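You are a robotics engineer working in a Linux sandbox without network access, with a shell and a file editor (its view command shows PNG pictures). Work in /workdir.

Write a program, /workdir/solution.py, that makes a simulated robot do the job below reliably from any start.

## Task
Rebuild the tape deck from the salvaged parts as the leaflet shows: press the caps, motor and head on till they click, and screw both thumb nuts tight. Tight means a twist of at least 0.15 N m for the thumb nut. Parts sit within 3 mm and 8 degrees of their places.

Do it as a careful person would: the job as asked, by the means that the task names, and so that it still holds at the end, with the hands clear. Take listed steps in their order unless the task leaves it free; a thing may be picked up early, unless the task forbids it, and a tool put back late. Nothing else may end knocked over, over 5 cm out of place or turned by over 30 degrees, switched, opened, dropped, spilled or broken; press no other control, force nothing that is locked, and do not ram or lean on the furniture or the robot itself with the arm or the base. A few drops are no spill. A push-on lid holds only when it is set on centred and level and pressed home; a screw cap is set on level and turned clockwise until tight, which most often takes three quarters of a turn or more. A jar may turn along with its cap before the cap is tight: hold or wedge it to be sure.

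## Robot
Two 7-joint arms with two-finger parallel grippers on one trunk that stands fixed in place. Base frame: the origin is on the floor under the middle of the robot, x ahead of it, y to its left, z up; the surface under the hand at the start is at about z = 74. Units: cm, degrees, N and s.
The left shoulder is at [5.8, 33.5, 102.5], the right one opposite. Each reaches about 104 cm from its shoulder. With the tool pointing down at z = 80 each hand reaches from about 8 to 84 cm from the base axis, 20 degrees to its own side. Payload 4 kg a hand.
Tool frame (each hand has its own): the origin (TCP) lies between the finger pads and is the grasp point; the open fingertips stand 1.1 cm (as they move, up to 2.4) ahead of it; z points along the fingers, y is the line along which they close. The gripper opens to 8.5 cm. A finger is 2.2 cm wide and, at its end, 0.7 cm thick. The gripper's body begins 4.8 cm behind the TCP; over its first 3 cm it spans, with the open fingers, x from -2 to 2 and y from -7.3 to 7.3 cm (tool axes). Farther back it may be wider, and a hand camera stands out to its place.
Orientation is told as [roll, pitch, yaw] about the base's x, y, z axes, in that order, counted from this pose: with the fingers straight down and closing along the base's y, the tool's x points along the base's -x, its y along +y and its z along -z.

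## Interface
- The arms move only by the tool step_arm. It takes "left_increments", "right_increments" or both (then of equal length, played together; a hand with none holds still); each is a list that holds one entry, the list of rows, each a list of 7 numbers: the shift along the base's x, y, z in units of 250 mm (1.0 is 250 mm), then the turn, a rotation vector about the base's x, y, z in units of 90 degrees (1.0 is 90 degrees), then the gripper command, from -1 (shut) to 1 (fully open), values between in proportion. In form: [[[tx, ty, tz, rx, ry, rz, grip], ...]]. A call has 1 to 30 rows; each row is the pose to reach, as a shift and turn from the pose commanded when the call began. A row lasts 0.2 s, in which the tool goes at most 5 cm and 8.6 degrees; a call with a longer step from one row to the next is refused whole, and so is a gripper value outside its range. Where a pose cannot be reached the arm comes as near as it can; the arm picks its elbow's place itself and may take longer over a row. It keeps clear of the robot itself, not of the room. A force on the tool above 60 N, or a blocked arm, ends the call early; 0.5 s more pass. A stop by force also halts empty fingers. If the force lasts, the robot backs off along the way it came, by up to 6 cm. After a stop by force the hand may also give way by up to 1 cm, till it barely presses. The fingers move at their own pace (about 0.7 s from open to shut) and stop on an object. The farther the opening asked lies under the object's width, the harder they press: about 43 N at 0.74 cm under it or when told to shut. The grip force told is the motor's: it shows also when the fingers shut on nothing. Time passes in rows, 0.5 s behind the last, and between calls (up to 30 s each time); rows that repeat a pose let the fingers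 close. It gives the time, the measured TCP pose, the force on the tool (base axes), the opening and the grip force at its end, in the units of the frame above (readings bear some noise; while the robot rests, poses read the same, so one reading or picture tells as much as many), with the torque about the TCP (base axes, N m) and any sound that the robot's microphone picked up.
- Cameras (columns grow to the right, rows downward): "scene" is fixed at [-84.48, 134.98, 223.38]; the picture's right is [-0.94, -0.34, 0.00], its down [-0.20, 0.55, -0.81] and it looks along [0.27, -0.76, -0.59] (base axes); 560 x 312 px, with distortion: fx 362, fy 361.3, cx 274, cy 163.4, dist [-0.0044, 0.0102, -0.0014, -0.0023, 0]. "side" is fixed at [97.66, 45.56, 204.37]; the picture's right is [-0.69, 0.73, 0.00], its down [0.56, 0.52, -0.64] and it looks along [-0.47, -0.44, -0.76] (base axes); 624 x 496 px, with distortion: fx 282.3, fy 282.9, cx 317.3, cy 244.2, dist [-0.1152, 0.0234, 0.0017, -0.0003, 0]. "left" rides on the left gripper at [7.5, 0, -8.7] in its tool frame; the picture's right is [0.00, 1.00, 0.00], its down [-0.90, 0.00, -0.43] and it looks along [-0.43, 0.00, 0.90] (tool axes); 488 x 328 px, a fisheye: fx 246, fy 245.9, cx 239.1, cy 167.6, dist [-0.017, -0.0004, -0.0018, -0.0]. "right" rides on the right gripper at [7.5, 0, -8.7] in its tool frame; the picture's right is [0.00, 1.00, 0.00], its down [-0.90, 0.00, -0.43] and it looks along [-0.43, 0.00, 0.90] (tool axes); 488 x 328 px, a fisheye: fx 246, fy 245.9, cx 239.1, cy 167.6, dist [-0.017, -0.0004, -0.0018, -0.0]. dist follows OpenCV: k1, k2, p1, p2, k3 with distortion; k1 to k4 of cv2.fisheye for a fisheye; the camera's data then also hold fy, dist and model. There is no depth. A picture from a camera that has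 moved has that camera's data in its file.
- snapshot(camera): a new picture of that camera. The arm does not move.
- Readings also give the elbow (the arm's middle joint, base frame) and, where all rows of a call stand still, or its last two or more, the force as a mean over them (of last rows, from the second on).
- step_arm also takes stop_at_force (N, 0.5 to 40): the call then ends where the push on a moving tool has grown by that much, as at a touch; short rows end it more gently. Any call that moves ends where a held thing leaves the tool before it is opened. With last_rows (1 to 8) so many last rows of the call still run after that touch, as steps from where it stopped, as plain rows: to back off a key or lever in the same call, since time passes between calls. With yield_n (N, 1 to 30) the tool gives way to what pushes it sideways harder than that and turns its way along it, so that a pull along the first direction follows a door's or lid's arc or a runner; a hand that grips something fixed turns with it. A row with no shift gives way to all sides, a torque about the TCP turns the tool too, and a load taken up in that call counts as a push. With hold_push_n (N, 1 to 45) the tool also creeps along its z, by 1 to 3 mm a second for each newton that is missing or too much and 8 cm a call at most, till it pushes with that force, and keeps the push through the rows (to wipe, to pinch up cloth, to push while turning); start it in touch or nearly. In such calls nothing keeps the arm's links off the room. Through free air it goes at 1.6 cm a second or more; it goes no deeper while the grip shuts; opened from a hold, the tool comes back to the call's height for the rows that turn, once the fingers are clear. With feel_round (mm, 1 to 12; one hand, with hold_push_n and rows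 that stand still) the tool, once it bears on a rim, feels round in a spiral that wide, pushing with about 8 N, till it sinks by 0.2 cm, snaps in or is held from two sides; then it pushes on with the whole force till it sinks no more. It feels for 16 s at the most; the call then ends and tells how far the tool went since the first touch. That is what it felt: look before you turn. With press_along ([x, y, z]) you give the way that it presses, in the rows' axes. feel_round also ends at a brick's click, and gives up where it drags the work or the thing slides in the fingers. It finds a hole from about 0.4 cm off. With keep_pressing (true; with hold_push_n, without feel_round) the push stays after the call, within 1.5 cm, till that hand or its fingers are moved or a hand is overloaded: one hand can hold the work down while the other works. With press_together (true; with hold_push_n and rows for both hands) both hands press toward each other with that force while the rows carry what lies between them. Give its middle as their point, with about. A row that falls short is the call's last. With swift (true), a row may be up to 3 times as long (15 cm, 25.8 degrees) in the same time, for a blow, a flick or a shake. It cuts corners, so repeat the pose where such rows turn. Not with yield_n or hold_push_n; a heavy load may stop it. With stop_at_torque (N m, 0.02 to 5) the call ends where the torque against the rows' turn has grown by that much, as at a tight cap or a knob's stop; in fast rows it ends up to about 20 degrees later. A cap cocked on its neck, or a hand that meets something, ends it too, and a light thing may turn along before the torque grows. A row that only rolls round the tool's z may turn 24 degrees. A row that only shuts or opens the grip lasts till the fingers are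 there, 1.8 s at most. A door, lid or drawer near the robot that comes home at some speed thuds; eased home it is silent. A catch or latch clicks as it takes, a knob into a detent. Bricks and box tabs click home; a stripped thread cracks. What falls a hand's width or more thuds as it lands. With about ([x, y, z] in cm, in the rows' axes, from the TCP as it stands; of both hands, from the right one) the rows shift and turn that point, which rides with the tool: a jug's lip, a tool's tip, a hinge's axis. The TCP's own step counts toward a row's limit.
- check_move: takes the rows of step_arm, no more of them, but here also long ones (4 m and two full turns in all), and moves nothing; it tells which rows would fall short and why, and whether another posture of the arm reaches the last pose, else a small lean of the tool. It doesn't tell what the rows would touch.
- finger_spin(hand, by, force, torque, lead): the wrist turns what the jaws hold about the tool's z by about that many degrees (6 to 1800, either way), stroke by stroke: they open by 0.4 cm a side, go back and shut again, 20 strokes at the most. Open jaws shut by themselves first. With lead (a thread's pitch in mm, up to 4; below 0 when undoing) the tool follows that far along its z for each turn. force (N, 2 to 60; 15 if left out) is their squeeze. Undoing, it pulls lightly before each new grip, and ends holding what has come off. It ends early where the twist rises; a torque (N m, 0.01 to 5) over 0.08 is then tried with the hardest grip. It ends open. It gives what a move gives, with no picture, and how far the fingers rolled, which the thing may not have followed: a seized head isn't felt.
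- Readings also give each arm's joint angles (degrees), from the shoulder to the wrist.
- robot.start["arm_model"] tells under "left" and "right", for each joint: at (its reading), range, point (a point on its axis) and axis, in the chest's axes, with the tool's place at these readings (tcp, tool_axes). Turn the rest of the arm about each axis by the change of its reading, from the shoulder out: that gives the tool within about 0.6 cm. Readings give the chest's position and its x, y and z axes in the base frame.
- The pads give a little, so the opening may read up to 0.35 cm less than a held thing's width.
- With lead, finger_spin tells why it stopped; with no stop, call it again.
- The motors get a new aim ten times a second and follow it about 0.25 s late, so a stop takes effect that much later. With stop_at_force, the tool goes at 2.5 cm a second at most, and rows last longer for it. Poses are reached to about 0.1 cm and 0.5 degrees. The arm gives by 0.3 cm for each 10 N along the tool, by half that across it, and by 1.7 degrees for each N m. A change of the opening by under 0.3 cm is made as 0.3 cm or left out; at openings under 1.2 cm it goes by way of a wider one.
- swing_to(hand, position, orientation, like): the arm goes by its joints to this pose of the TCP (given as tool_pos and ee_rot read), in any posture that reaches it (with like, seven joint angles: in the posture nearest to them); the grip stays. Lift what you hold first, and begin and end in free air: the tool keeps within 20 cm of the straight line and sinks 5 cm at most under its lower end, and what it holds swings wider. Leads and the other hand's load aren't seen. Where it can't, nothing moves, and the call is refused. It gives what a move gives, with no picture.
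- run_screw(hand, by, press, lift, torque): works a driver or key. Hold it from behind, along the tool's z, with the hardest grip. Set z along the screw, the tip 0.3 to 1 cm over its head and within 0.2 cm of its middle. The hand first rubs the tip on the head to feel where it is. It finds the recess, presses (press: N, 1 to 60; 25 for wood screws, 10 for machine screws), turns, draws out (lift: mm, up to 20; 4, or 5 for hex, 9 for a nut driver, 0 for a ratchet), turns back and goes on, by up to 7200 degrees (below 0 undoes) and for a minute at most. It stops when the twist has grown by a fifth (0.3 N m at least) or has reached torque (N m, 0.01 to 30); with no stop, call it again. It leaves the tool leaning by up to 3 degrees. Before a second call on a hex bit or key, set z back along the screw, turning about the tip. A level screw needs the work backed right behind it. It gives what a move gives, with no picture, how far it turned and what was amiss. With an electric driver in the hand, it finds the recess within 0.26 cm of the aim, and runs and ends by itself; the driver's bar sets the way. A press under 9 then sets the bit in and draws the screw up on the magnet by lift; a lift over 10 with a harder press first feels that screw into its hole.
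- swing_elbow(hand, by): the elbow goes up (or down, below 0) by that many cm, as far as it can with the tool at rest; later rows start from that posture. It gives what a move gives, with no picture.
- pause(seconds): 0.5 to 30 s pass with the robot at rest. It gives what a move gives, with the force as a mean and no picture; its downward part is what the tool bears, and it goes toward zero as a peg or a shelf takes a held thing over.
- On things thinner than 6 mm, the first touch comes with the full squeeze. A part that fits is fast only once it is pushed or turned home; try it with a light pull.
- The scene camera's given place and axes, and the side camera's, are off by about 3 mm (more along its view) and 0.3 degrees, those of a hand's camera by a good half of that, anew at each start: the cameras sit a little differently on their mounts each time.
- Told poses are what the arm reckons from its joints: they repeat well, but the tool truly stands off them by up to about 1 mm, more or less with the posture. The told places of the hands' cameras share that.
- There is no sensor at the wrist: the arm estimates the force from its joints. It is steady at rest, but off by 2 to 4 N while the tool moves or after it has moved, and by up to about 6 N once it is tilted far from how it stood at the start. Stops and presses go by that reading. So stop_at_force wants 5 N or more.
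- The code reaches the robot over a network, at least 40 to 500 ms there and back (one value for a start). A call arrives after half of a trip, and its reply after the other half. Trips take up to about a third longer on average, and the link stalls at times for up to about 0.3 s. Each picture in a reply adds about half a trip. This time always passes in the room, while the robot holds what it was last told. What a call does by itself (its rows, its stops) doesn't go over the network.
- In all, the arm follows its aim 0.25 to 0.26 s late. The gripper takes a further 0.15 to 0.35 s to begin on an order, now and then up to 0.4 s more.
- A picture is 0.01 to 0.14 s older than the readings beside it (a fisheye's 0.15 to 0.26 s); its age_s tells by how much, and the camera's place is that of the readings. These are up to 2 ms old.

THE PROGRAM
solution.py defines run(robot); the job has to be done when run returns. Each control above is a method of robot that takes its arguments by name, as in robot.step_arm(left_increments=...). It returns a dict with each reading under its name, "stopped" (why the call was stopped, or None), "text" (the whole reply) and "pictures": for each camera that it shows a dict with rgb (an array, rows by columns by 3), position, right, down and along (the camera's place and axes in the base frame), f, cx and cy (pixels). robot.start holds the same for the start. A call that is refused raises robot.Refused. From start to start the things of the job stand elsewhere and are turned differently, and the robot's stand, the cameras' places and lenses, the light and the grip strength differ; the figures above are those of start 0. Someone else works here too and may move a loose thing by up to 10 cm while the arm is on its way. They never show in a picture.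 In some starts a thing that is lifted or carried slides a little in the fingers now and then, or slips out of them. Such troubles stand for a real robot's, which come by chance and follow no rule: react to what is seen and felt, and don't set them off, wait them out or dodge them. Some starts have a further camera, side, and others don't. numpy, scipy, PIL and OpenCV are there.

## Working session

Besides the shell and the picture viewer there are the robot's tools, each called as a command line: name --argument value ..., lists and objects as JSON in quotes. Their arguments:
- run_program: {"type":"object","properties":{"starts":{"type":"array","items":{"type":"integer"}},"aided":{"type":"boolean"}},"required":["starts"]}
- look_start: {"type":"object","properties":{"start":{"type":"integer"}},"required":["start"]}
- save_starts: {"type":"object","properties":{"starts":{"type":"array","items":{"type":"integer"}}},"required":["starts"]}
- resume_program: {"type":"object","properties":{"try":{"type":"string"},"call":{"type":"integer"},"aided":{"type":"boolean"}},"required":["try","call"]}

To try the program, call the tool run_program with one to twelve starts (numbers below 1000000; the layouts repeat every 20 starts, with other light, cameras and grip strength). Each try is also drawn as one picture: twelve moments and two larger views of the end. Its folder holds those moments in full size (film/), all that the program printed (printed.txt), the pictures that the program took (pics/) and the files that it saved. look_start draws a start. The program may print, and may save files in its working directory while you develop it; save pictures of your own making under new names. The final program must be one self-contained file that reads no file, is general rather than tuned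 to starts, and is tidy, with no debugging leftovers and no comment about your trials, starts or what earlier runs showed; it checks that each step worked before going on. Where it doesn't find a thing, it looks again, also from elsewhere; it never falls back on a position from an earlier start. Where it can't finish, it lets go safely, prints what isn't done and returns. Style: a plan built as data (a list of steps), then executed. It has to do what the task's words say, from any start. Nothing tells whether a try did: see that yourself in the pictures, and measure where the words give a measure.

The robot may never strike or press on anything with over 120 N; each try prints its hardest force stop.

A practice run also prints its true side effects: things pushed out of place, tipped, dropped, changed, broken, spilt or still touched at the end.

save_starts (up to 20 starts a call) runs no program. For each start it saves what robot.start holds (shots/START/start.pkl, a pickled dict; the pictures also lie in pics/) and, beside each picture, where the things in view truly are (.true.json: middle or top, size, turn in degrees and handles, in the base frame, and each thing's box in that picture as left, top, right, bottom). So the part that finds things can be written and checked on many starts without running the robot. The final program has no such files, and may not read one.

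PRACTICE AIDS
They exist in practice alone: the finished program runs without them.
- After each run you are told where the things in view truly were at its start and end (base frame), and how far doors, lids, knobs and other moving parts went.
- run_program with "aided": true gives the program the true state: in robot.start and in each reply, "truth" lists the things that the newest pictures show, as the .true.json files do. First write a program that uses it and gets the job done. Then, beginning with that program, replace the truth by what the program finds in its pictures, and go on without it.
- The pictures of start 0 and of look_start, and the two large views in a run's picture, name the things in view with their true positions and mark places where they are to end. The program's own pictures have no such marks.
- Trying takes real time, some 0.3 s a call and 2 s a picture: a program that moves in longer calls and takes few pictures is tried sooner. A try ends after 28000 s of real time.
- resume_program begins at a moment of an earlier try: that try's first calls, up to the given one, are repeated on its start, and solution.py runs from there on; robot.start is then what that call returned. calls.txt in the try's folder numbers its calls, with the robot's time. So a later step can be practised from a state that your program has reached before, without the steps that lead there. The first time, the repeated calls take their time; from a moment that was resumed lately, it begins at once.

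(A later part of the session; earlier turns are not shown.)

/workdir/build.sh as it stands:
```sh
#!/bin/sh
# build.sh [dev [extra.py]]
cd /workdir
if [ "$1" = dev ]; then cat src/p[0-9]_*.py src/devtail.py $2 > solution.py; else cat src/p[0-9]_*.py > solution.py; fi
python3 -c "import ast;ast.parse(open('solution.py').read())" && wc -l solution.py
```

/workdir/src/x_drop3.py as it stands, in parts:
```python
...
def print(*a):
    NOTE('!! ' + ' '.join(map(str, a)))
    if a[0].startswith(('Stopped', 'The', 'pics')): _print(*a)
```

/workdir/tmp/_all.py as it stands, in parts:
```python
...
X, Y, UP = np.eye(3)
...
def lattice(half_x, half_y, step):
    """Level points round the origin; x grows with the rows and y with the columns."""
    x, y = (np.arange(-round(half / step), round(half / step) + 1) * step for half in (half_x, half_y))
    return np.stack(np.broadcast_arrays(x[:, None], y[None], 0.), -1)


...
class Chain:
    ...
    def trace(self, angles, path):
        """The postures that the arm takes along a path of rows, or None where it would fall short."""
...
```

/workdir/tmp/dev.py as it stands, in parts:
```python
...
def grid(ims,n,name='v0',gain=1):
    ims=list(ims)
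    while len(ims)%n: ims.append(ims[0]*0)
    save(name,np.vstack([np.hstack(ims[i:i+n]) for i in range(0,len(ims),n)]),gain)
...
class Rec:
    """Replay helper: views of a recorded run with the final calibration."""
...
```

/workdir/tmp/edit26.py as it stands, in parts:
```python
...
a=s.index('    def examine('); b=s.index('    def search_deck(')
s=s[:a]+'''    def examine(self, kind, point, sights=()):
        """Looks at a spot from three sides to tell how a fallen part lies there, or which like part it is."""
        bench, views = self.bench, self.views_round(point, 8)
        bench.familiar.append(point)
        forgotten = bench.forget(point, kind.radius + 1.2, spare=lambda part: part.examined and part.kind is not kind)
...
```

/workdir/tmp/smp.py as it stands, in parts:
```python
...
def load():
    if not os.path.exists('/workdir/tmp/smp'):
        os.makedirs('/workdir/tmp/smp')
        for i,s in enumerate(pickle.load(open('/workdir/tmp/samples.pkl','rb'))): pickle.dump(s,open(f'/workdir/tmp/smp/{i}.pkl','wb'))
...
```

run_program --starts '[112,124,125,126,127,128,129,130,131,133,134,135]'

```text
start 112: the program ran to its end; ended at 2385 s after 964 calls; force stops 0; side effects: none; picture: runs/031_start112/film.png
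truly, at the start (base frame, cm): reel table middle [45.1, 28.5, 75.1], turned -22.0 degrees; idler gear middle [44.8, 4.8, 75.0], turned 180.0 degrees; guide roller middle [47.4, 12.2, 75.2], turned 31.0 degrees; reel table middle [53.5, 30.6, 75.1], turned -82.0 degrees; idler gear middle [52.9, 43.4, 75.0], turned 74.0 degrees; guide roller middle [53.9, -16.3, 75.2], turned 17.0 degrees; cam gear middle [44.5, 19.9, 75.0], turned 83.0 degrees; capstan flywheel middle [77.0, -37.2, 75.1], turned -48.0 degrees; pinch roller middle [44.4, -34.9, 75.0], turned -27.0 degrees; lower drum middle [55.6, -22.4, 74.9], turned -13.0 degrees; upper drum middle [64.6, -17.4, 74.8], turned 106.0 degrees; cross brace middle [72.5, 34.0, 75.8], turned -90.0 degrees; loading motor middle [76.6, 2.1, 75.2], turned -76.0 degrees; audio head middle [43.2, -8.6, 74.8], turned 20.0 degrees; drum cap middle [54.9, -39.7, 74.7], turned 10.0 degrees; reel cap middle [65.9, 27.9, 74.6], turned -152.0 degrees
truly, at the end (base frame, cm): reel table middle [58.0, -1.2, 77.7], turned -21.0 degrees; idler gear middle [58.0, 3.2, 77.6], turned 179.0 degrees; guide roller middle [63.8, 10.8, 77.8], turned 30.0 degrees; reel table middle [58.0, 11.2, 77.7], turned -82.0 degrees; idler gear middle [58.0, 6.8, 77.6], turned 73.0 degrees; guide roller middle [63.8, 0.3, 77.8], turned 19.0 degrees; cam gear middle [67.4, 14.5, 77.6], turned 82.0 degrees; capstan flywheel middle [67.6, -4.9, 77.7], turned -32.0 degrees; pinch roller middle [62.5, -4.8, 77.6], turned 34.0 degrees; lower drum middle [66.4, 5.5, 77.5], turned 46.0 degrees; upper drum middle [66.4, 5.5, 79.2], turned 120.0 degrees; cross brace middle [58.0, 5.1, 81.0], turned -90.0 degrees; loading motor middle [62.0, 15.5, 78.4],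 turned 111.0 degrees; audio head middle [68.2, 0.2, 77.9], turned 90.0 degrees; drum cap middle [66.4, 5.5, 80.8], turned 10.0 degrees; thumb nut middle [58.0, 16.8, 82.1], turned 13.0 degrees
[78] idler gear: it is not where it was
[233] reel cap: it has shifted in the fingers
[292] reel cap: it slipped out of the fingers
[791] thumb nut: it slipped out of the fingers
[964] The tape deck is rebuilt.
[964] pics 129 cpu 133 real 2206

start 124: the program ran to its end; ended at 1575 s after 665 calls; force stops 0; side effects: none; picture: runs/031_start124/film.png
truly, at the start (base frame, cm): reel table middle [48.9, 16.4, 75.1], turned -176.0 degrees; idler gear middle [65.5, 21.9, 75.0], turned -62.0 degrees; guide roller middle [48.9, 0.6, 75.2], turned -175.0 degrees; reel table middle [47.1, 27.4, 75.1], turned -51.0 degrees; idler gear middle [77.8, 1.1, 75.0], turned 119.0 degrees; guide roller middle [63.0, -25.3, 75.2], turned -116.0 degrees; cam gear middle [47.5, 41.1, 75.0], turned -43.0 degrees; capstan flywheel middle [55.2, -33.3, 75.1], turned -177.0 degrees; pinch roller middle [55.5, -18.3, 75.0], turned -1.0 degrees; lower drum middle [44.7, -17.7, 74.9], turned 6.0 degrees; upper drum middle [70.4, -41.8, 74.8], turned 178.0 degrees; cross brace middle [72.5, 29.0, 75.8], turned -90.0 degrees; loading motor middle [56.3, 25.8, 75.2], turned 141.0 degrees; audio head middle [51.8, -25.3, 74.8], turned -101.0 degrees; drum cap middle [69.9, -32.3, 74.7], turned -47.0 degrees; reel cap middle [40.7, 21.8, 74.6], turned -13.0 degrees
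truly, at the end (base frame, cm): reel table middle [58.0, 6.2, 77.7], turned -173.0 degrees; idler gear middle [58.1, -1.8, 77.6], turned -62.0 degrees; guide roller middle [63.8, -4.7, 77.8], turned -176.0 degrees; reel table middle [58.0, -6.1, 77.7], turned -51.0 degrees; idler gear middle [58.0, 1.8, 77.6], turned 91.0 degrees; guide roller middle [63.8, 5.8, 77.8], turned -116.0 degrees; cam gear middle [67.4, 9.6, 77.6], turned -42.0 degrees; capstan flywheel middle [67.7, -10.0, 77.7], turned -162.0 degrees; pinch roller middle [62.5, -9.8, 77.6], turned 59.0 degrees; lower drum middle [66.5, 0.5, 77.5], turned -24.0 degrees; upper drum middle [66.5, 0.5, 79.2], turned 178.0 degrees; cross brace middle [58.1, 0.0, 81.0], turned -90.0 degrees; loading motor middle [62.0, 10.5, 78.4], turned 109.0 degrees; audio head middle [68.2, -4.8, 77.9], turned 90.0 degrees; drum cap middle [66.4, 0.5, 80.8], turned -48.0 degrees; thumb nut middle [58.0, 11.8, 82.1], turned 21.0 degrees
[665] The tape deck is rebuilt.
[665] pics 83 cpu 75 real 1573

start 125: the program ran to its end; ended at 1935 s after 830 calls; force stops 0; side effects: none; picture: runs/031_start125/film.png
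truly, at the start (base frame, cm): reel table middle [38.7, 28.2, 75.1], turned 128.0 degrees; idler gear middle [63.9, 33.6, 75.0], turned -131.0 degrees; guide roller middle [33.1, 15.7, 75.2], turned -125.0 degrees; reel table middle [45.1, 46.5, 75.1], turned 14.0 degrees; idler gear middle [52.3, 35.1, 75.0], turned -2.0 degrees; guide roller middle [28.5, -5.5, 75.2], turned -82.0 degrees; cam gear middle [48.9, 27.2, 75.0], turned 75.0 degrees; capstan flywheel middle [57.1, -15.9, 75.1], turned -33.0 degrees; pinch roller middle [32.4, -40.5, 75.0], turned 25.0 degrees; lower drum middle [30.9, 1.8, 74.9], turned 173.0 degrees; upper drum middle [38.8, -34.3, 74.8], turned -85.0 degrees; cross brace middle [57.5, 34.0, 75.8], turned -90.0 degrees; loading motor middle [62.7, 19.9, 75.2], turned -6.0 degrees; audio head middle [45.2, -30.2, 74.8], turned -41.0 degrees; drum cap middle [61.9, 0.6, 74.7], turned 28.0 degrees; reel cap middle [30.1, 11.5, 74.6], turned -26.0 degrees
truly, at the end (base frame, cm): reel table middle [43.0, 11.2, 77.7], turned 127.0 degrees; idler gear middle [43.0, 6.8, 77.6], turned -130.0 degrees; reel table middle [43.0, -1.2, 77.7], turned 15.0 degrees; idler gear middle [43.1, 3.2, 77.6], turned -2.0 degrees; cam gear middle [52.4, 14.5, 77.6], turned 75.0 degrees; capstan flywheel middle [52.6, -4.9, 77.7], turned -34.0 degrees; upper drum middle [51.4, 5.6, 79.2], turned -85.0 degrees; cross brace middle [43.1, 5.1, 81.0], turned -90.0 degrees; loading motor middle [47.0, 15.5, 78.4], turned -49.0 degrees; audio head middle [53.2, 0.2, 77.9], turned 90.0 degrees; reel cap middle [43.0, 11.2, 79.5], turned -25.0 degrees; thumb nut middle [43.0, 16.8, 82.1], turned 169.0 degrees; reel cap middle [43.0, -1.2, 79.5], turned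 -19.0 degrees; thumb nut middle [43.0, -6.8, 82.1], turned 65.0 degrees
[186] reel cap: it has shifted in the fingers
[464] flywheel: stopped in row 4 (right hand): the held thing left the tool; the commanded pose is now the measured one
[465] right hand: it slipped out of the fingers
[830] The tape deck is rebuilt.
[830] pics 109 cpu 119 real 1877

start 126: the program ran to its end; ended at 1729 s after 715 calls; force stops 0; side effects: none; picture: runs/031_start126/film.png
truly, at the start (base frame, cm): reel table middle [42.6, 17.3, 75.1], turned 30.0 degrees; idler gear middle [90.9, 23.5, 75.0], turned -81.0 degrees; guide roller middle [79.9, -7.4, 75.2], turned 121.0 degrees; reel table middle [57.3, 27.8, 75.1], turned -121.0 degrees; idler gear middle [77.2, 17.3, 75.0], turned -10.0 degrees; guide roller middle [66.9, -28.8, 75.2], turned -120.0 degrees; cam gear middle [60.2, 39.8, 75.0], turned -162.0 degrees; capstan flywheel middle [48.4, -18.3, 75.1], turned -86.0 degrees; pinch roller middle [74.2, -35.5, 75.0], turned 114.0 degrees; lower drum middle [67.3, -21.9, 74.9], turned -14.0 degrees; upper drum middle [44.5, -5.5, 74.8], turned -173.0 degrees; cross brace middle [72.5, 29.0, 75.8], turned -90.0 degrees; loading motor middle [79.2, 9.4, 75.2], turned 80.0 degrees; audio head middle [63.6, -16.0, 74.8], turned -172.0 degrees; drum cap middle [43.1, 10.5, 74.7], turned 16.0 degrees; reel cap middle [48.8, 29.7, 74.6], turned 39.0 degrees
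truly, at the end (base frame, cm): reel table middle [58.0, 6.2, 77.7], turned 30.0 degrees; idler gear middle [58.1, -1.8, 77.6], turned -112.0 degrees; guide roller middle [63.8, 5.9, 77.8], turned 58.0 degrees; reel table middle [58.0, -6.2, 77.7], turned -122.0 degrees; idler gear middle [58.1, 1.8, 77.6], turned -11.0 degrees; guide roller middle [63.8, -4.8, 77.8], turned -121.0 degrees; cam gear middle [67.4, 9.5, 77.6], turned -160.0 degrees; capstan flywheel middle [67.7, -10.0, 77.7], turned -85.0 degrees; lower drum middle [66.4, 0.5, 77.5], turned -15.0 degrees; upper drum middle [66.4, 0.5, 79.2], turned -171.0 degrees; cross brace middle [58.0, -0.1, 81.0], turned -90.0 degrees; loading motor middle [62.0, 10.5, 78.4], turned 27.0 degrees; audio head middle [68.2, -4.8, 77.9], turned 90.0 degrees; drum cap middle [66.4, 0.5, 80.8], turned 16.0 degrees; thumb nut middle [58.0, -11.8, 82.1], turned 111.0 degrees; thumb nut middle [58.0, 11.8, 82.1], turned -118.0 degrees
[715] The tape deck is rebuilt.
[715] pics 86 cpu 92 real 1733

start 127: the program ran to its end; ended at 1798 s after 673 calls; force stops 0; side effects: none; picture: runs/031_start127/film.png
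truly, at the start (base frame, cm): reel table middle [28.1, 10.5, 75.1], turned 17.0 degrees; idler gear middle [72.7, 14.5, 75.0], turned -78.0 degrees; guide roller middle [49.3, -46.2, 75.2], turned 164.0 degrees; reel table middle [43.3, 17.5, 75.1], turned 158.0 degrees; idler gear middle [65.7, 27.7, 75.0], turned -33.0 degrees; guide roller middle [34.6, -8.1, 75.2], turned 46.0 degrees; cam gear middle [39.8, 27.5, 75.0], turned 162.0 degrees; capstan flywheel middle [31.6, -17.3, 75.1], turned 31.0 degrees; pinch roller middle [48.7, -40.1, 75.0], turned -162.0 degrees; lower drum middle [38.9, -31.8, 74.9], turned 17.0 degrees; upper drum middle [36.4, -42.6, 74.8], turned -38.0 degrees; cross brace middle [57.5, 19.0, 75.8], turned -90.0 degrees; loading motor middle [28.5, -6.9, 75.2], turned 167.0 degrees; audio head middle [47.2, -29.9, 74.8], turned 136.0 degrees; drum cap middle [30.8, -33.1, 74.7], turned -20.0 degrees; reel cap middle [53.5, 14.3, 74.6], turned -21.0 degrees
truly, at the end (base frame, cm): reel table middle [43.1, -16.2, 77.7], turned -9.0 degrees; idler gear middle [43.1, -11.8, 77.6], turned -82.0 degrees; guide roller middle [48.9, -14.8, 77.8], turned 165.0 degrees; reel table middle [43.0, -3.8, 77.7], turned 157.0 degrees; idler gear middle [43.1, -8.2, 77.6], turned -32.0 degrees; guide roller middle [48.8, -4.2, 77.8], turned 50.0 degrees; cam gear middle [52.4, -0.5, 77.6], turned 162.0 degrees; capstan flywheel middle [52.7, -20.0, 77.7], turned 30.0 degrees; pinch roller middle [47.5, -19.8, 77.6], turned -100.0 degrees; lower drum middle [51.5, -9.5, 77.5], turned -28.0 degrees; upper drum middle [51.5, -9.5, 79.2], turned -38.0 degrees; cross brace middle [43.1, -10.0, 81.0], turned -90.0 degrees; loading motor middle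 [47.0, 0.5, 78.4], turned -27.0 degrees; audio head middle [53.2, -14.8, 77.9], turned 90.0 degrees; drum cap middle [51.4, -9.5, 80.8], turned -20.0 degrees; reel cap middle [43.0, -16.2, 79.5], turned -21.0 degrees
[673] The tape deck is rebuilt.
[673] pics 84 cpu 73 real 1737

start 128: the program ran to its end; ended at 1512 s after 624 calls; force stops 0; side effects: none; picture: runs/031_start128/film.png
truly, at the start (base frame, cm): reel table middle [37.9, -5.6, 75.1], turned 36.0 degrees; idler gear middle [42.9, 14.0, 75.0], turned -90.0 degrees; guide roller middle [44.2, -7.5, 75.2], turned 65.0 degrees; reel table middle [50.5, 28.8, 75.1], turned 103.0 degrees; idler gear middle [72.7, 10.9, 75.0], turned 125.0 degrees; guide roller middle [49.2, -42.4, 75.2], turned 28.0 degrees; cam gear middle [60.3, 33.0, 75.0], turned 12.0 degrees; capstan flywheel middle [37.8, -32.0, 75.1], turned 157.0 degrees; pinch roller middle [65.3, -30.5, 75.0], turned 9.0 degrees; lower drum middle [42.2, -14.9, 74.9], turned 133.0 degrees; upper drum middle [60.1, -55.3, 74.8], turned 0.0 degrees; cross brace middle [67.5, 24.0, 75.8], turned -90.0 degrees; loading motor middle [43.2, 20.3, 75.2], turned -55.0 degrees; audio head middle [42.1, -25.1, 74.8], turned -89.0 degrees; drum cap middle [50.8, -30.3, 74.7], turned 108.0 degrees; reel cap middle [63.2, 20.7, 74.6], turned -53.0 degrees
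truly, at the end (base frame, cm): reel table middle [53.0, 1.2, 77.7], turned 36.0 degrees; idler gear middle [53.1, -3.2, 77.6], turned -89.0 degrees; guide roller middle [58.8, 0.8, 77.8], turned 65.0 degrees; reel table middle [53.0, -11.2, 77.7], turned 105.0 degrees; idler gear middle [53.1, -6.8, 77.6], turned 156.0 degrees; guide roller middle [58.8, -9.8, 77.8], turned 28.0 degrees; cam gear middle [62.4, 4.5, 77.6], turned 12.0 degrees; capstan flywheel middle [62.6, -15.0, 77.7], turned 112.0 degrees; pinch roller middle [57.5, -14.8, 77.6], turned 70.0 degrees; lower drum middle [61.4, -4.4, 77.5], turned 105.0 degrees; upper drum middle [61.4, -4.4, 79.2], turned 0.0 degrees; cross brace middle [53.1, -5.0, 81.0], turned -90.0 degrees; loading motor middle [57.0, 5.5, 78.4], turned 37.0 degrees; audio head middle [63.2, -9.8, 77.9], turned 91.0 degrees; drum cap middle [61.4, -4.5, 80.8], turned 108.0 degrees; thumb nut middle [53.0, -16.8, 82.1], turned 79.0 degrees
[624] The tape deck is rebuilt.
[624] pics 81 cpu 54 real 1445

start 129: the program ran to its end; ended at 1763 s after 735 calls; force stops 0; side effects: none; picture: runs/031_start129/film.png
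truly, at the start (base frame, cm): reel table middle [45.2, 37.9, 75.1], turned 65.0 degrees; idler gear middle [32.2, -7.9, 75.0], turned -32.0 degrees; guide roller middle [49.1, -21.9, 75.2], turned -119.0 degrees; reel table middle [33.3, 7.1, 75.1], turned -90.0 degrees; idler gear middle [44.0, 19.1, 75.0], turned 91.0 degrees; guide roller middle [58.6, -34.9, 75.2], turned 161.0 degrees; cam gear middle [37.5, 21.0, 75.0], turned -125.0 degrees; capstan flywheel middle [42.8, -38.8, 75.1], turned 101.0 degrees; pinch roller middle [58.6, -28.8, 75.0], turned 8.0 degrees; lower drum middle [38.1, -24.3, 74.9], turned -108.0 degrees; upper drum middle [66.5, -10.1, 74.8], turned -90.0 degrees; cross brace middle [62.5, 29.0, 75.8], turned -90.0 degrees; loading motor middle [36.1, -0.4, 75.2], turned -108.0 degrees; audio head middle [53.9, -18.9, 74.8], turned 120.0 degrees; drum cap middle [73.0, -33.7, 74.7], turned 136.0 degrees; reel cap middle [43.8, 24.2, 74.6], turned 41.0 degrees
truly, at the end (base frame, cm): reel table middle [48.0, -6.2, 77.7], turned 53.0 degrees; idler gear middle [48.1, -1.8, 77.6], turned -31.0 degrees; guide roller middle [53.8, 5.8, 77.8], turned -119.0 degrees; reel table middle [48.0, 6.2, 77.7], turned -121.0 degrees; idler gear middle [48.1, 1.8, 77.6], turned 91.0 degrees; guide roller middle [53.8, -4.8, 77.8], turned 158.0 degrees; cam gear middle [57.4, 9.5, 77.6], turned -126.0 degrees; capstan flywheel middle [57.6, -10.0, 77.7], turned 94.0 degrees; pinch roller middle [52.5, -9.8, 77.6], turned -51.0 degrees; lower drum middle [56.4, 0.5, 77.5], turned -76.0 degrees; upper drum middle [56.5, 0.5, 79.2], turned -90.0 degrees; cross brace middle [48.0, 0.1, 81.0], turned -90.0 degrees; loading motor middle [52.0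, 10.5, 78.4], turned 27.0 degrees; audio head middle [58.2, -4.8, 77.9], turned -90.0 degrees; drum cap middle [56.4, 0.5, 80.8], turned 166.0 degrees; reel cap middle [48.0, 6.2, 79.5], turned 43.0 degrees
[132] reel table: the fingers did not close on it
[141] reel table: it is not where it was
[263] motor: it slipped out of the fingers
[381] flywheel: stopped in row 4 (right hand): the held thing left the tool; the commanded pose is now the measured one
[382] right hand: it slipped out of the fingers
[735] The tape deck is rebuilt.
[735] pics 97 cpu 89 real 1724

start 130: the program ran to its end; ended at 2195 s after 967 calls; force stops 0; side effects: none; picture: runs/031_start130/film.png
truly, at the start (base frame, cm): reel table middle [40.8, 7.2, 75.1], turned 121.0 degrees; idler gear middle [48.5, 2.0, 75.0], turned 122.0 degrees; guide roller middle [50.3, 16.4, 75.2], turned -29.0 degrees; reel table middle [45.8, 23.3, 75.1], turned 141.0 degrees; idler gear middle [84.5, 31.7, 75.0], turned 56.0 degrees; guide roller middle [47.1, -24.8, 75.2], turned 13.0 degrees; cam gear middle [44.4, 41.8, 75.0], turned 82.0 degrees; capstan flywheel middle [46.6, -11.2, 75.1], turned 66.0 degrees; pinch roller middle [57.0, -46.6, 75.0], turned 2.0 degrees; lower drum middle [73.8, -16.2, 74.9], turned -164.0 degrees; upper drum middle [66.5, -28.5, 74.8], turned -94.0 degrees; cross brace middle [72.5, 34.0, 75.8], turned -90.0 degrees; loading motor middle [60.6, 38.1, 75.2], turned -27.0 degrees; audio head middle [76.5, -30.8, 74.8], turned 31.0 degrees; drum cap middle [45.9, -3.3, 74.7], turned -13.0 degrees; reel cap middle [55.5, 41.0, 74.6], turned -43.0 degrees
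truly, at the end (base frame, cm): reel table middle [58.1, -1.2, 77.7], turned 121.0 degrees; idler gear middle [58.0, 6.8, 77.6], turned 121.0 degrees; guide roller middle [63.8, 10.8, 77.8], turned -42.0 degrees; reel table middle [58.0, 11.2, 77.7], turned 142.0 degrees; idler gear middle [58.0, 3.2, 77.6], turned -2.0 degrees; cam gear middle [67.4, 14.5, 77.6], turned 83.0 degrees; capstan flywheel middle [67.6, -4.9, 77.7], turned 51.0 degrees; lower drum middle [66.4, 5.5, 77.5], turned -104.0 degrees; upper drum middle [66.4, 5.6, 79.2], turned -60.0 degrees; cross brace middle [58.1, 5.0, 81.0], turned -90.0 degrees; loading motor middle [62.0, 15.5, 78.4], turned 123.0 degrees; audio head middle [68.2, 0.2, 77.9], turned -90.0 degrees; drum cap middle [66.4, 5.5, 80.8], turned -12.0 degrees; thumb nut middle [58.0, 16.8, 82.1], turned -120.0 degrees
[375] audio head: it slipped out of the fingers
[617] upper drum: it slipped out of the fingers
[792] thumb nut: it slipped out of the fingers
[967] The tape deck is rebuilt.
[967] pics 126 cpu 124 real 2030

start 131: the program ran to its end; ended at 1619 s after 626 calls; force stops 0; side effects: none; picture: runs/031_start131/film.png
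truly, at the start (base frame, cm): reel table middle [59.9, 26.8, 75.1], turned -78.0 degrees; idler gear middle [50.7, 30.3, 75.0], turned 1.0 degrees; guide roller middle [52.4, -32.7, 75.2], turned 38.0 degrees; reel table middle [40.7, 27.0, 75.1], turned 99.0 degrees; idler gear middle [39.4, 36.7, 75.0], turned -18.0 degrees; guide roller middle [68.7, -1.1, 75.2], turned 23.0 degrees; cam gear middle [45.6, 41.7, 75.0], turned 178.0 degrees; capstan flywheel middle [66.1, -17.8, 75.1], turned 31.0 degrees; pinch roller middle [57.7, -29.3, 75.0], turned 107.0 degrees; lower drum middle [56.5, -17.1, 74.9], turned 161.0 degrees; upper drum middle [39.8, -38.3, 74.8], turned -168.0 degrees; cross brace middle [67.5, 34.0, 75.8], turned -90.0 degrees; loading motor middle [68.7, 15.2, 75.2], turned 69.0 degrees; audio head middle [71.6, -25.4, 74.8], turned 104.0 degrees; drum cap middle [64.3, -24.7, 74.7], turned 42.0 degrees; reel cap middle [74.7, 30.8, 74.6], turned -129.0 degrees
truly, at the end (base frame, cm): reel table middle [53.0, 11.2, 77.7], turned -76.0 degrees; idler gear middle [53.1, 6.8, 77.6], turned 1.0 degrees; guide roller middle [58.8, 0.3, 77.8], turned 37.0 degrees; reel table middle [53.0, -1.1, 77.7], turned 99.0 degrees; idler gear middle [53.0, 3.2, 77.6], turned -21.0 degrees; guide roller middle [58.9, 10.8, 77.8], turned 8.0 degrees; cam gear middle [62.4, 14.5, 77.6], turned 179.0 degrees; capstan flywheel middle [62.7, -5.0, 77.7], turned 32.0 degrees; lower drum middle [61.4, 5.6, 77.5], turned 146.0 degrees; upper drum middle [61.4, 5.5, 79.2], turned -165.0 degrees; cross brace middle [53.0, 5.1, 81.0], turned -90.0 degrees; loading motor middle [57.0, 15.5, 78.4], turned 86.0 degrees; audio head middle [63.2, 0.2, 78.0], turned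 -91.0 degrees; drum cap middle [61.4, 5.5, 80.8], turned 42.0 degrees; thumb nut middle [53.0, 16.8, 82.1], turned -93.0 degrees
[626] The tape deck is rebuilt.
[626] pics 81 cpu 50 real 1539

start 133: the program ran to its end; ended at 2058 s after 865 calls; force stops 0; side effects: none; picture: runs/031_start133/film.png
truly, at the start (base frame, cm): reel table middle [23.2, 27.0, 75.1], turned 113.0 degrees; idler gear middle [55.4, 11.0, 75.0], turned 63.0 degrees; guide roller middle [50.9, -8.1, 75.2], turned -52.0 degrees; reel table middle [35.3, 45.5, 75.1], turned -121.0 degrees; idler gear middle [64.1, 47.3, 75.0], turned -91.0 degrees; guide roller middle [27.3, -5.1, 75.2], turned 73.0 degrees; cam gear middle [26.4, 38.8, 75.0], turned -115.0 degrees; capstan flywheel middle [24.1, -25.3, 75.1], turned 108.0 degrees; pinch roller middle [46.7, -14.0, 75.0], turned 171.0 degrees; lower drum middle [26.5, 2.0, 74.9], turned 59.0 degrees; upper drum middle [41.9, -40.1, 74.8], turned 134.0 degrees; cross brace middle [52.5, 39.0, 75.8], turned -90.0 degrees; loading motor middle [44.5, 35.5, 75.2], turned 164.0 degrees; audio head middle [24.9, -12.5, 74.8], turned -179.0 degrees; drum cap middle [36.8, -15.5, 74.7], turned 170.0 degrees; reel cap middle [39.1, 29.9, 74.6], turned 78.0 degrees
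truly, at the end (base frame, cm): reel table middle [38.0, 16.3, 77.7], turned 113.0 degrees; idler gear middle [38.0, 11.8, 77.6], turned 69.0 degrees; guide roller middle [43.8, 5.2, 77.8], turned -52.0 degrees; reel table middle [38.0, 3.9, 77.7], turned -126.0 degrees; idler gear middle [38.0, 8.2, 77.6], turned -90.0 degrees; guide roller middle [43.8, 15.8, 77.8], turned 72.0 degrees; cam gear middle [47.4, 19.5, 77.6], turned -116.0 degrees; capstan flywheel middle [47.6, 0.0, 77.7], turned 152.0 degrees; pinch roller middle [42.5, 0.2, 77.6], turned -144.0 degrees; lower drum middle [46.4, 10.5, 77.5], turned 59.0 degrees; upper drum middle [46.4, 10.5, 79.2], turned 134.0 degrees; cross brace middle [38.0, 10.1, 81.0], turned -90.0 degrees; loading motor middle [42.0, 20.5, 78.4], turned -47.0 degrees; audio head middle [48.2, 5.2, 77.9], turned 90.0 degrees; drum cap middle [46.4, 10.5, 80.8], turned 171.0 degrees; reel cap middle [38.0, 3.8, 79.5], turned 79.0 degrees
[291] motor: it slipped out of the fingers
[370] motor: it slipped out of the fingers
[865] The tape deck is rebuilt.
[865] pics 109 cpu 117 real 1981

start 134: the program ran to its end; ended at 1662 s after 675 calls; force stops 0; side effects: none; picture: runs/031_start134/film.png
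truly, at the start (base frame, cm): reel table middle [40.0, 4.7, 75.1], turned 133.0 degrees; idler gear middle [70.1, 6.6, 75.0], turned -17.0 degrees; guide roller middle [39.2, 11.7, 75.2], turned 90.0 degrees; reel table middle [50.1, 33.1, 75.1], turned -15.0 degrees; idler gear middle [49.9, 43.4, 75.0], turned -99.0 degrees; guide roller middle [44.4, -11.2, 75.2], turned 172.0 degrees; cam gear middle [43.3, 24.6, 75.0], turned -88.0 degrees; capstan flywheel middle [47.4, -36.0, 75.1], turned 69.0 degrees; pinch roller middle [47.6, -28.6, 75.0], turned 92.0 degrees; lower drum middle [66.7, -35.6, 74.9], turned -20.0 degrees; upper drum middle [47.0, -19.7, 74.8], turned -26.0 degrees; cross brace middle [67.5, 34.0, 75.8], turned -90.0 degrees; loading motor middle [58.5, 36.8, 75.2], turned 172.0 degrees; audio head middle [35.5, -11.3, 74.8], turned -174.0 degrees; drum cap middle [54.4, -43.0, 74.7], turned 62.0 degrees; reel cap middle [72.6, 23.8, 74.6], turned 137.0 degrees
truly, at the end (base frame, cm): reel table middle [53.0, -1.2, 77.7], turned 133.0 degrees; idler gear middle [53.1, 6.8, 77.6], turned -18.0 degrees; guide roller middle [58.8, 10.8, 77.8], turned 91.0 degrees; reel table middle [53.0, 11.2, 77.7], turned -16.0 degrees; idler gear middle [53.0, 3.2, 77.6], turned -99.0 degrees; guide roller middle [58.9, 0.2, 77.8], turned 172.0 degrees; cam gear middle [62.4, 14.5, 77.6], turned -87.0 degrees; capstan flywheel middle [62.7, -5.0, 77.7], turned 99.0 degrees; pinch roller middle [57.5, -4.8, 77.6], turned 90.0 degrees; lower drum middle [61.4, 5.5, 77.5], turned -35.0 degrees; upper drum middle [61.5, 5.5, 79.2], turned -26.0 degrees; cross brace middle [53.1, 5.0, 81.0], turned -90.0 degrees; loading motor middle [57.0, 15.5,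 78.4], turned -65.0 degrees; audio head middle [63.2, 0.2, 77.9], turned 90.0 degrees; drum cap middle [61.4, 5.5, 80.8], turned 62.0 degrees; thumb nut middle [53.0, 16.8, 82.1], turned -123.0 degrees
[675] The tape deck is rebuilt.
[675] pics 81 cpu 53 real 1630

start 135: the program ran to its end; ended at 2103 s after 806 calls; force stops 0; side effects: none; picture: runs/031_start135/film.png
truly, at the start (base frame, cm): reel table middle [43.6, 19.6, 75.1], turned -161.0 degrees; idler gear middle [78.5, 16.8, 75.0], turned 44.0 degrees; guide roller middle [63.4, -49.3, 75.2], turned 157.0 degrees; reel table middle [33.3, 18.4, 75.1], turned -87.0 degrees; idler gear middle [53.3, 17.5, 75.0], turned -108.0 degrees; guide roller middle [63.8, -26.2, 75.2], turned 166.0 degrees; cam gear middle [39.3, 32.3, 75.0], turned 99.0 degrees; capstan flywheel middle [44.4, -38.9, 75.1], turned -39.0 degrees; pinch roller middle [45.6, -24.2, 75.0], turned 45.0 degrees; lower drum middle [58.9, -37.1, 74.9], turned 135.0 degrees; upper drum middle [34.6, -56.0, 74.8], turned 78.0 degrees; cross brace middle [62.5, 24.0, 75.8], turned -90.0 degrees; loading motor middle [64.0, -0.7, 75.2], turned 33.0 degrees; audio head middle [36.2, -40.5, 74.8], turned -151.0 degrees; drum cap middle [35.7, -14.5, 74.7], turned -76.0 degrees; reel cap middle [39.0, -5.7, 74.6], turned 6.0 degrees
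truly, at the end (base frame, cm): reel table middle [48.0, 1.2, 77.7], turned -165.0 degrees; idler gear middle [48.0, -6.8, 77.6], turned 47.0 degrees; guide roller middle [53.8, -9.8, 77.8], turned 158.0 degrees; reel table middle [48.0, -11.2, 77.7], turned -117.0 degrees; idler gear middle [48.0, -3.2, 77.6], turned -110.0 degrees; guide roller middle [53.8, 0.8, 77.8], turned 161.0 degrees; cam gear middle [57.5, 4.5, 77.6], turned 98.0 degrees; capstan flywheel middle [57.6, -15.0, 77.7], turned 6.0 degrees; pinch roller middle [52.5, -14.8, 77.6], turned -14.0 degrees; lower drum middle [56.4, -4.5, 77.5], turned 150.0 degrees; upper drum middle [56.4, -4.5, 79.2], turned 75.0 degrees; cross brace middle [48.0, -4.9, 81.0], turned -90.0 degrees; loading motor middle [52.0, 5.5, 78.4], turned -116.0 degrees; audio head middle [58.2, -9.8, 77.9], turned 90.0 degrees; drum cap middle [56.4, -4.5, 80.8], turned -76.0 degrees; thumb nut middle [48.0, -16.8, 82.1], turned -34.0 degrees
[266] motor: it slipped out of the fingers
[486] audio head: it slipped out of the fingers
[643] upper drum: stopped in row 5 (right hand): the held thing left the tool; the commanded pose is now the measured one
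[644] right hand: it slipped out of the fingers
[806] The tape deck is rebuilt.
[806] pics 109 cpu 101 real 1965
```

```bash
cd /workdir/tmp; python3 - <<'E'
import glob,re,pickle
for f in sorted(glob.glob('../runs/031_*/trace.txt')):
    t=open(f).read(); P=re.findall(r'pressed proud=(-?[\d.]+) ?(snap)?',t); pr=[float(a) for a,b in P]
    R=pickle.load(open(f.replace('trace.txt','rec.pkl'),'rb'))
    tq=[(L['stopped'] or '') for k,kw,L in R['calls'] if k=='finger_spin']
    print(f.split('/')[2],len(P),'proud',min(pr),max(pr),'snaps',sum(bool(b) for a,b in P),'tight',sum('torque asked for' in s for s in tq),'cracks',sum('crack' in str(L.get('heard')) for k,kw,L in R['calls']),'thuds',sum('thud' in str(L.get('heard')) for k,kw,L in R['calls']))
print([s for s in tq if s][-1])
E
python3 - <<'E'
from dev import *
import glob
ims=[]
for f in sorted(glob.glob('../runs/031_*')):
    r=Rec(f.split('/')[-1]); n=max(r.views); v=r.views[n]
    pts=r.deck(lattice(11,16,.1)+3*UP)[::-1,::-1]
    g=np.ascontiguousarray(np.clip(v.rgb*1.3,0,255).astype(np.uint8)); g=cv2.resize(g,None,fx=.75,fy=.75); cv2.putText(g,f[-3:],(3,12),0,.5,(255,255,0),1); ims.append(g)
grid(ims,4)
E
```

```text
031_start112 19 proud -0.04 0.02 snaps 5 tight 2 cracks 0 thuds 1
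031_start124 19 proud -0.04 0.03 snaps 5 tight 2 cracks 0 thuds 0
031_start125 19 proud -0.03 0.05 snaps 5 tight 2 cracks 0 thuds 0
031_start126 19 proud -0.03 0.05 snaps 5 tight 2 cracks 0 thuds 0
031_start127 19 proud -0.04 0.02 snaps 5 tight 2 cracks 0 thuds 0
031_start128 19 proud -0.03 0.03 snaps 5 tight 2 cracks 0 thuds 0
031_start129 19 proud -0.01 0.05 snaps 5 tight 2 cracks 0 thuds 1
031_start130 19 proud -0.03 0.04 snaps 5 tight 2 cracks 0 thuds 1
031_start131 19 proud -0.02 0.04 snaps 5 tight 2 cracks 0 thuds 0
031_start133 19 proud -0.02 0.05 snaps 5 tight 2 cracks 0 thuds 0
031_start134 19 proud -0.02 0.06 snaps 5 tight 2 cracks 0 thuds 0
031_start135 19 proud -0.03 0.05 snaps 5 tight 2 cracks 0 thuds 0
the twist at the wrist rose to the torque asked for
```

View /workdir/tmp/v0.png

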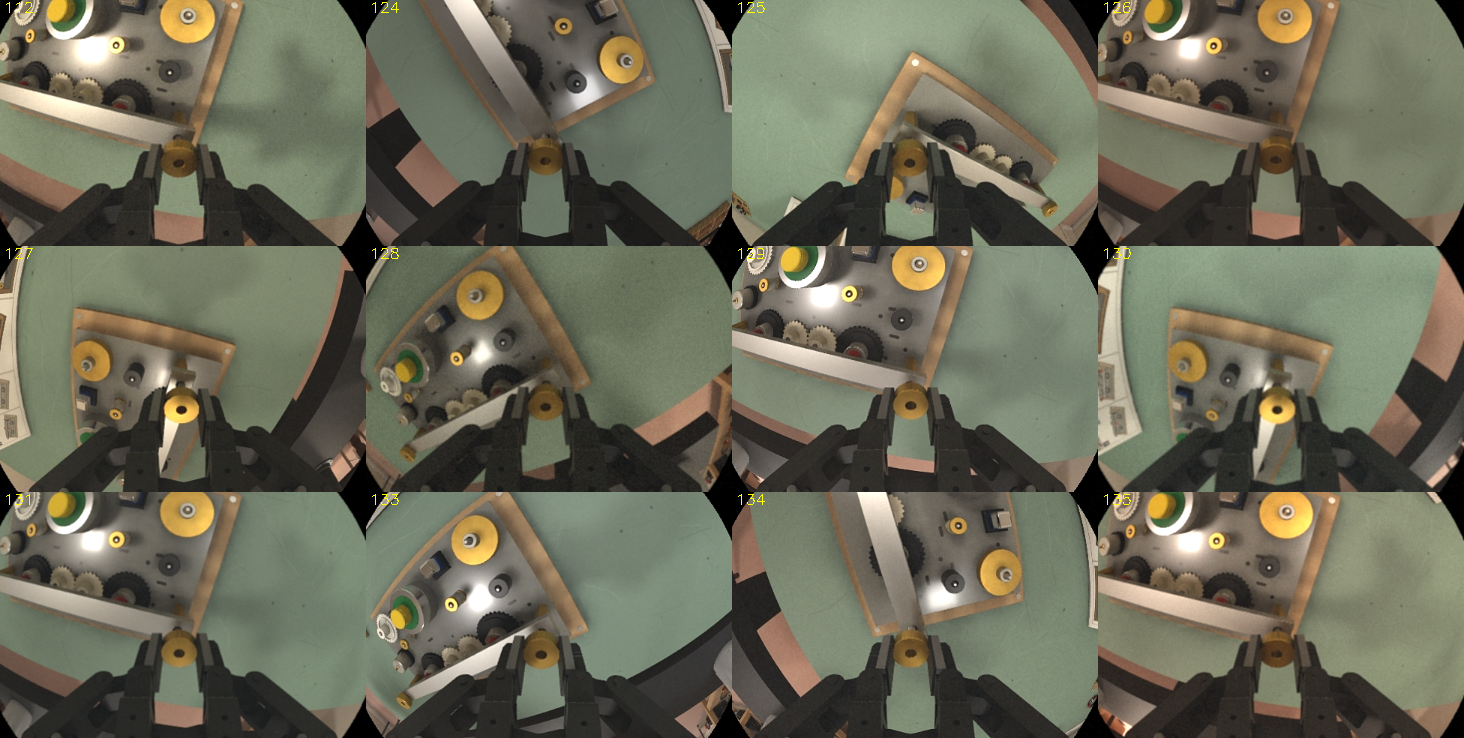

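```bash
cd /workdir; ./build.sh; cp solution.py solution_032.py; awk 'length>120{print FILENAME": "FNR": "length}' solution.py; python3 -m pyflakes solution.py 2>&1 | head; python3 - <<'E'
import ast,re,collections
s=open('solution.py').read(); t=ast.parse(s)
names=[n.name for n in ast.walk(t) if isinstance(n,(ast.FunctionDef,ast.ClassDef))]
names+=[x.id for n in ast.walk(t) if isinstance(n,(ast.Module,ast.ClassDef)) for a in n.body if isinstance(a,ast.Assign) for tg in a.targets for x in ast.walk(tg) if isinstance(x,ast.Name)]
names+=[a.asname or a.name for n in ast.walk(t) if isinstance(n,(ast.Import,ast.ImportFrom)) for a in n.names]
names+=[n.attr for n in ast.walk(t) if isinstance(n,ast.Attribute) and isinstance(n.ctx,ast.Store)]
print('used once:',sorted({n for n in names if len(re.findall(r'\b'+re.escape(n)+r'\b',s))<2}))
E
grep -n -i "open(\|truth\|pickle\|imwrite\|debug\|trial\|TODO\|start [0-9]\|sleep" solution.py; grep -n "print(" solution.py; grep -n "#" solution.py | grep -v -- "-----" | sed 's/.*#/#/' | cut -c1-110
```

```text
2227 solution.py
python3.13: No module named pyflakes
used once: ['__call__', '__matmul__', 'run']
1939:                print(f'{step.kind.name}: {setback}')
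2200:                    print(f'{arm.name} hand: {setback}')
2214:                print(f'{arm.name} hand: {setback}')
2225:        print(f'Stopped at the {steps[0].kind.name}: {trouble}')
2227:    print('Not done: ' + ', '.join(step.kind.name for step in steps) if steps else 'The tape deck is rebuilt.')
# (width, lowest, highest) of each stretch that the jaws may hold
# of the face that is pressed or felt
# comes lying on its side
# a turn about its z that changes nothing
# the opening at which the fingertips press it, clear of its pin
# where the part's origin ends
# height of the pin's tip or the socket's rim
# 'rest', 'click' or 'screw'
# the brace comes lying on a cradle
# Dark marks on the plate: x, y and half the length of a slot (0 for a dot).
# 0 for none, else 1 + 3 * solid + axis of the face; negative in a backdrop
# Each material's tone against the bench: mean and spread of (brightness, red, blue).
# distance of the look that placed it
# it has fallen on to other things and lies anyhow
# it has been looked at from several sides
# on its rim and its hub
# along, across and up; roll, slope and heading
# gives the corners back
# a straighter elbow moves badly
# from this arm's readings to the shared frame
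# the part in the jaws, with its pose in the tool frame
# a part that has left the jaws, where it was last held
# nothing is taken to stand higher above the bench
# parts are sought this far round the chassis
# the leaflet, behind the chassis, leans back by at least this much
# solids of the chassis and its fitted parts
# names of the kinds that may lie any way up
# where a part of each kind was last missed
# where things lay before the last setback
# the part in the tool frame
# how much wider than a part the jaws open to let go of it
# the hand's tilts between which it clears the bench
# grasps that led to a setback
# by which the hand is to clear all things, and tall ones further
# end to end
# for the left hand
# yaw, x, y
# each hand's close views of the chassis as it came
# the one sought may lean on it
# moves of a part and fresh starts, for each step
# N m to which a nut is tightened
# a fresh, level hold
```

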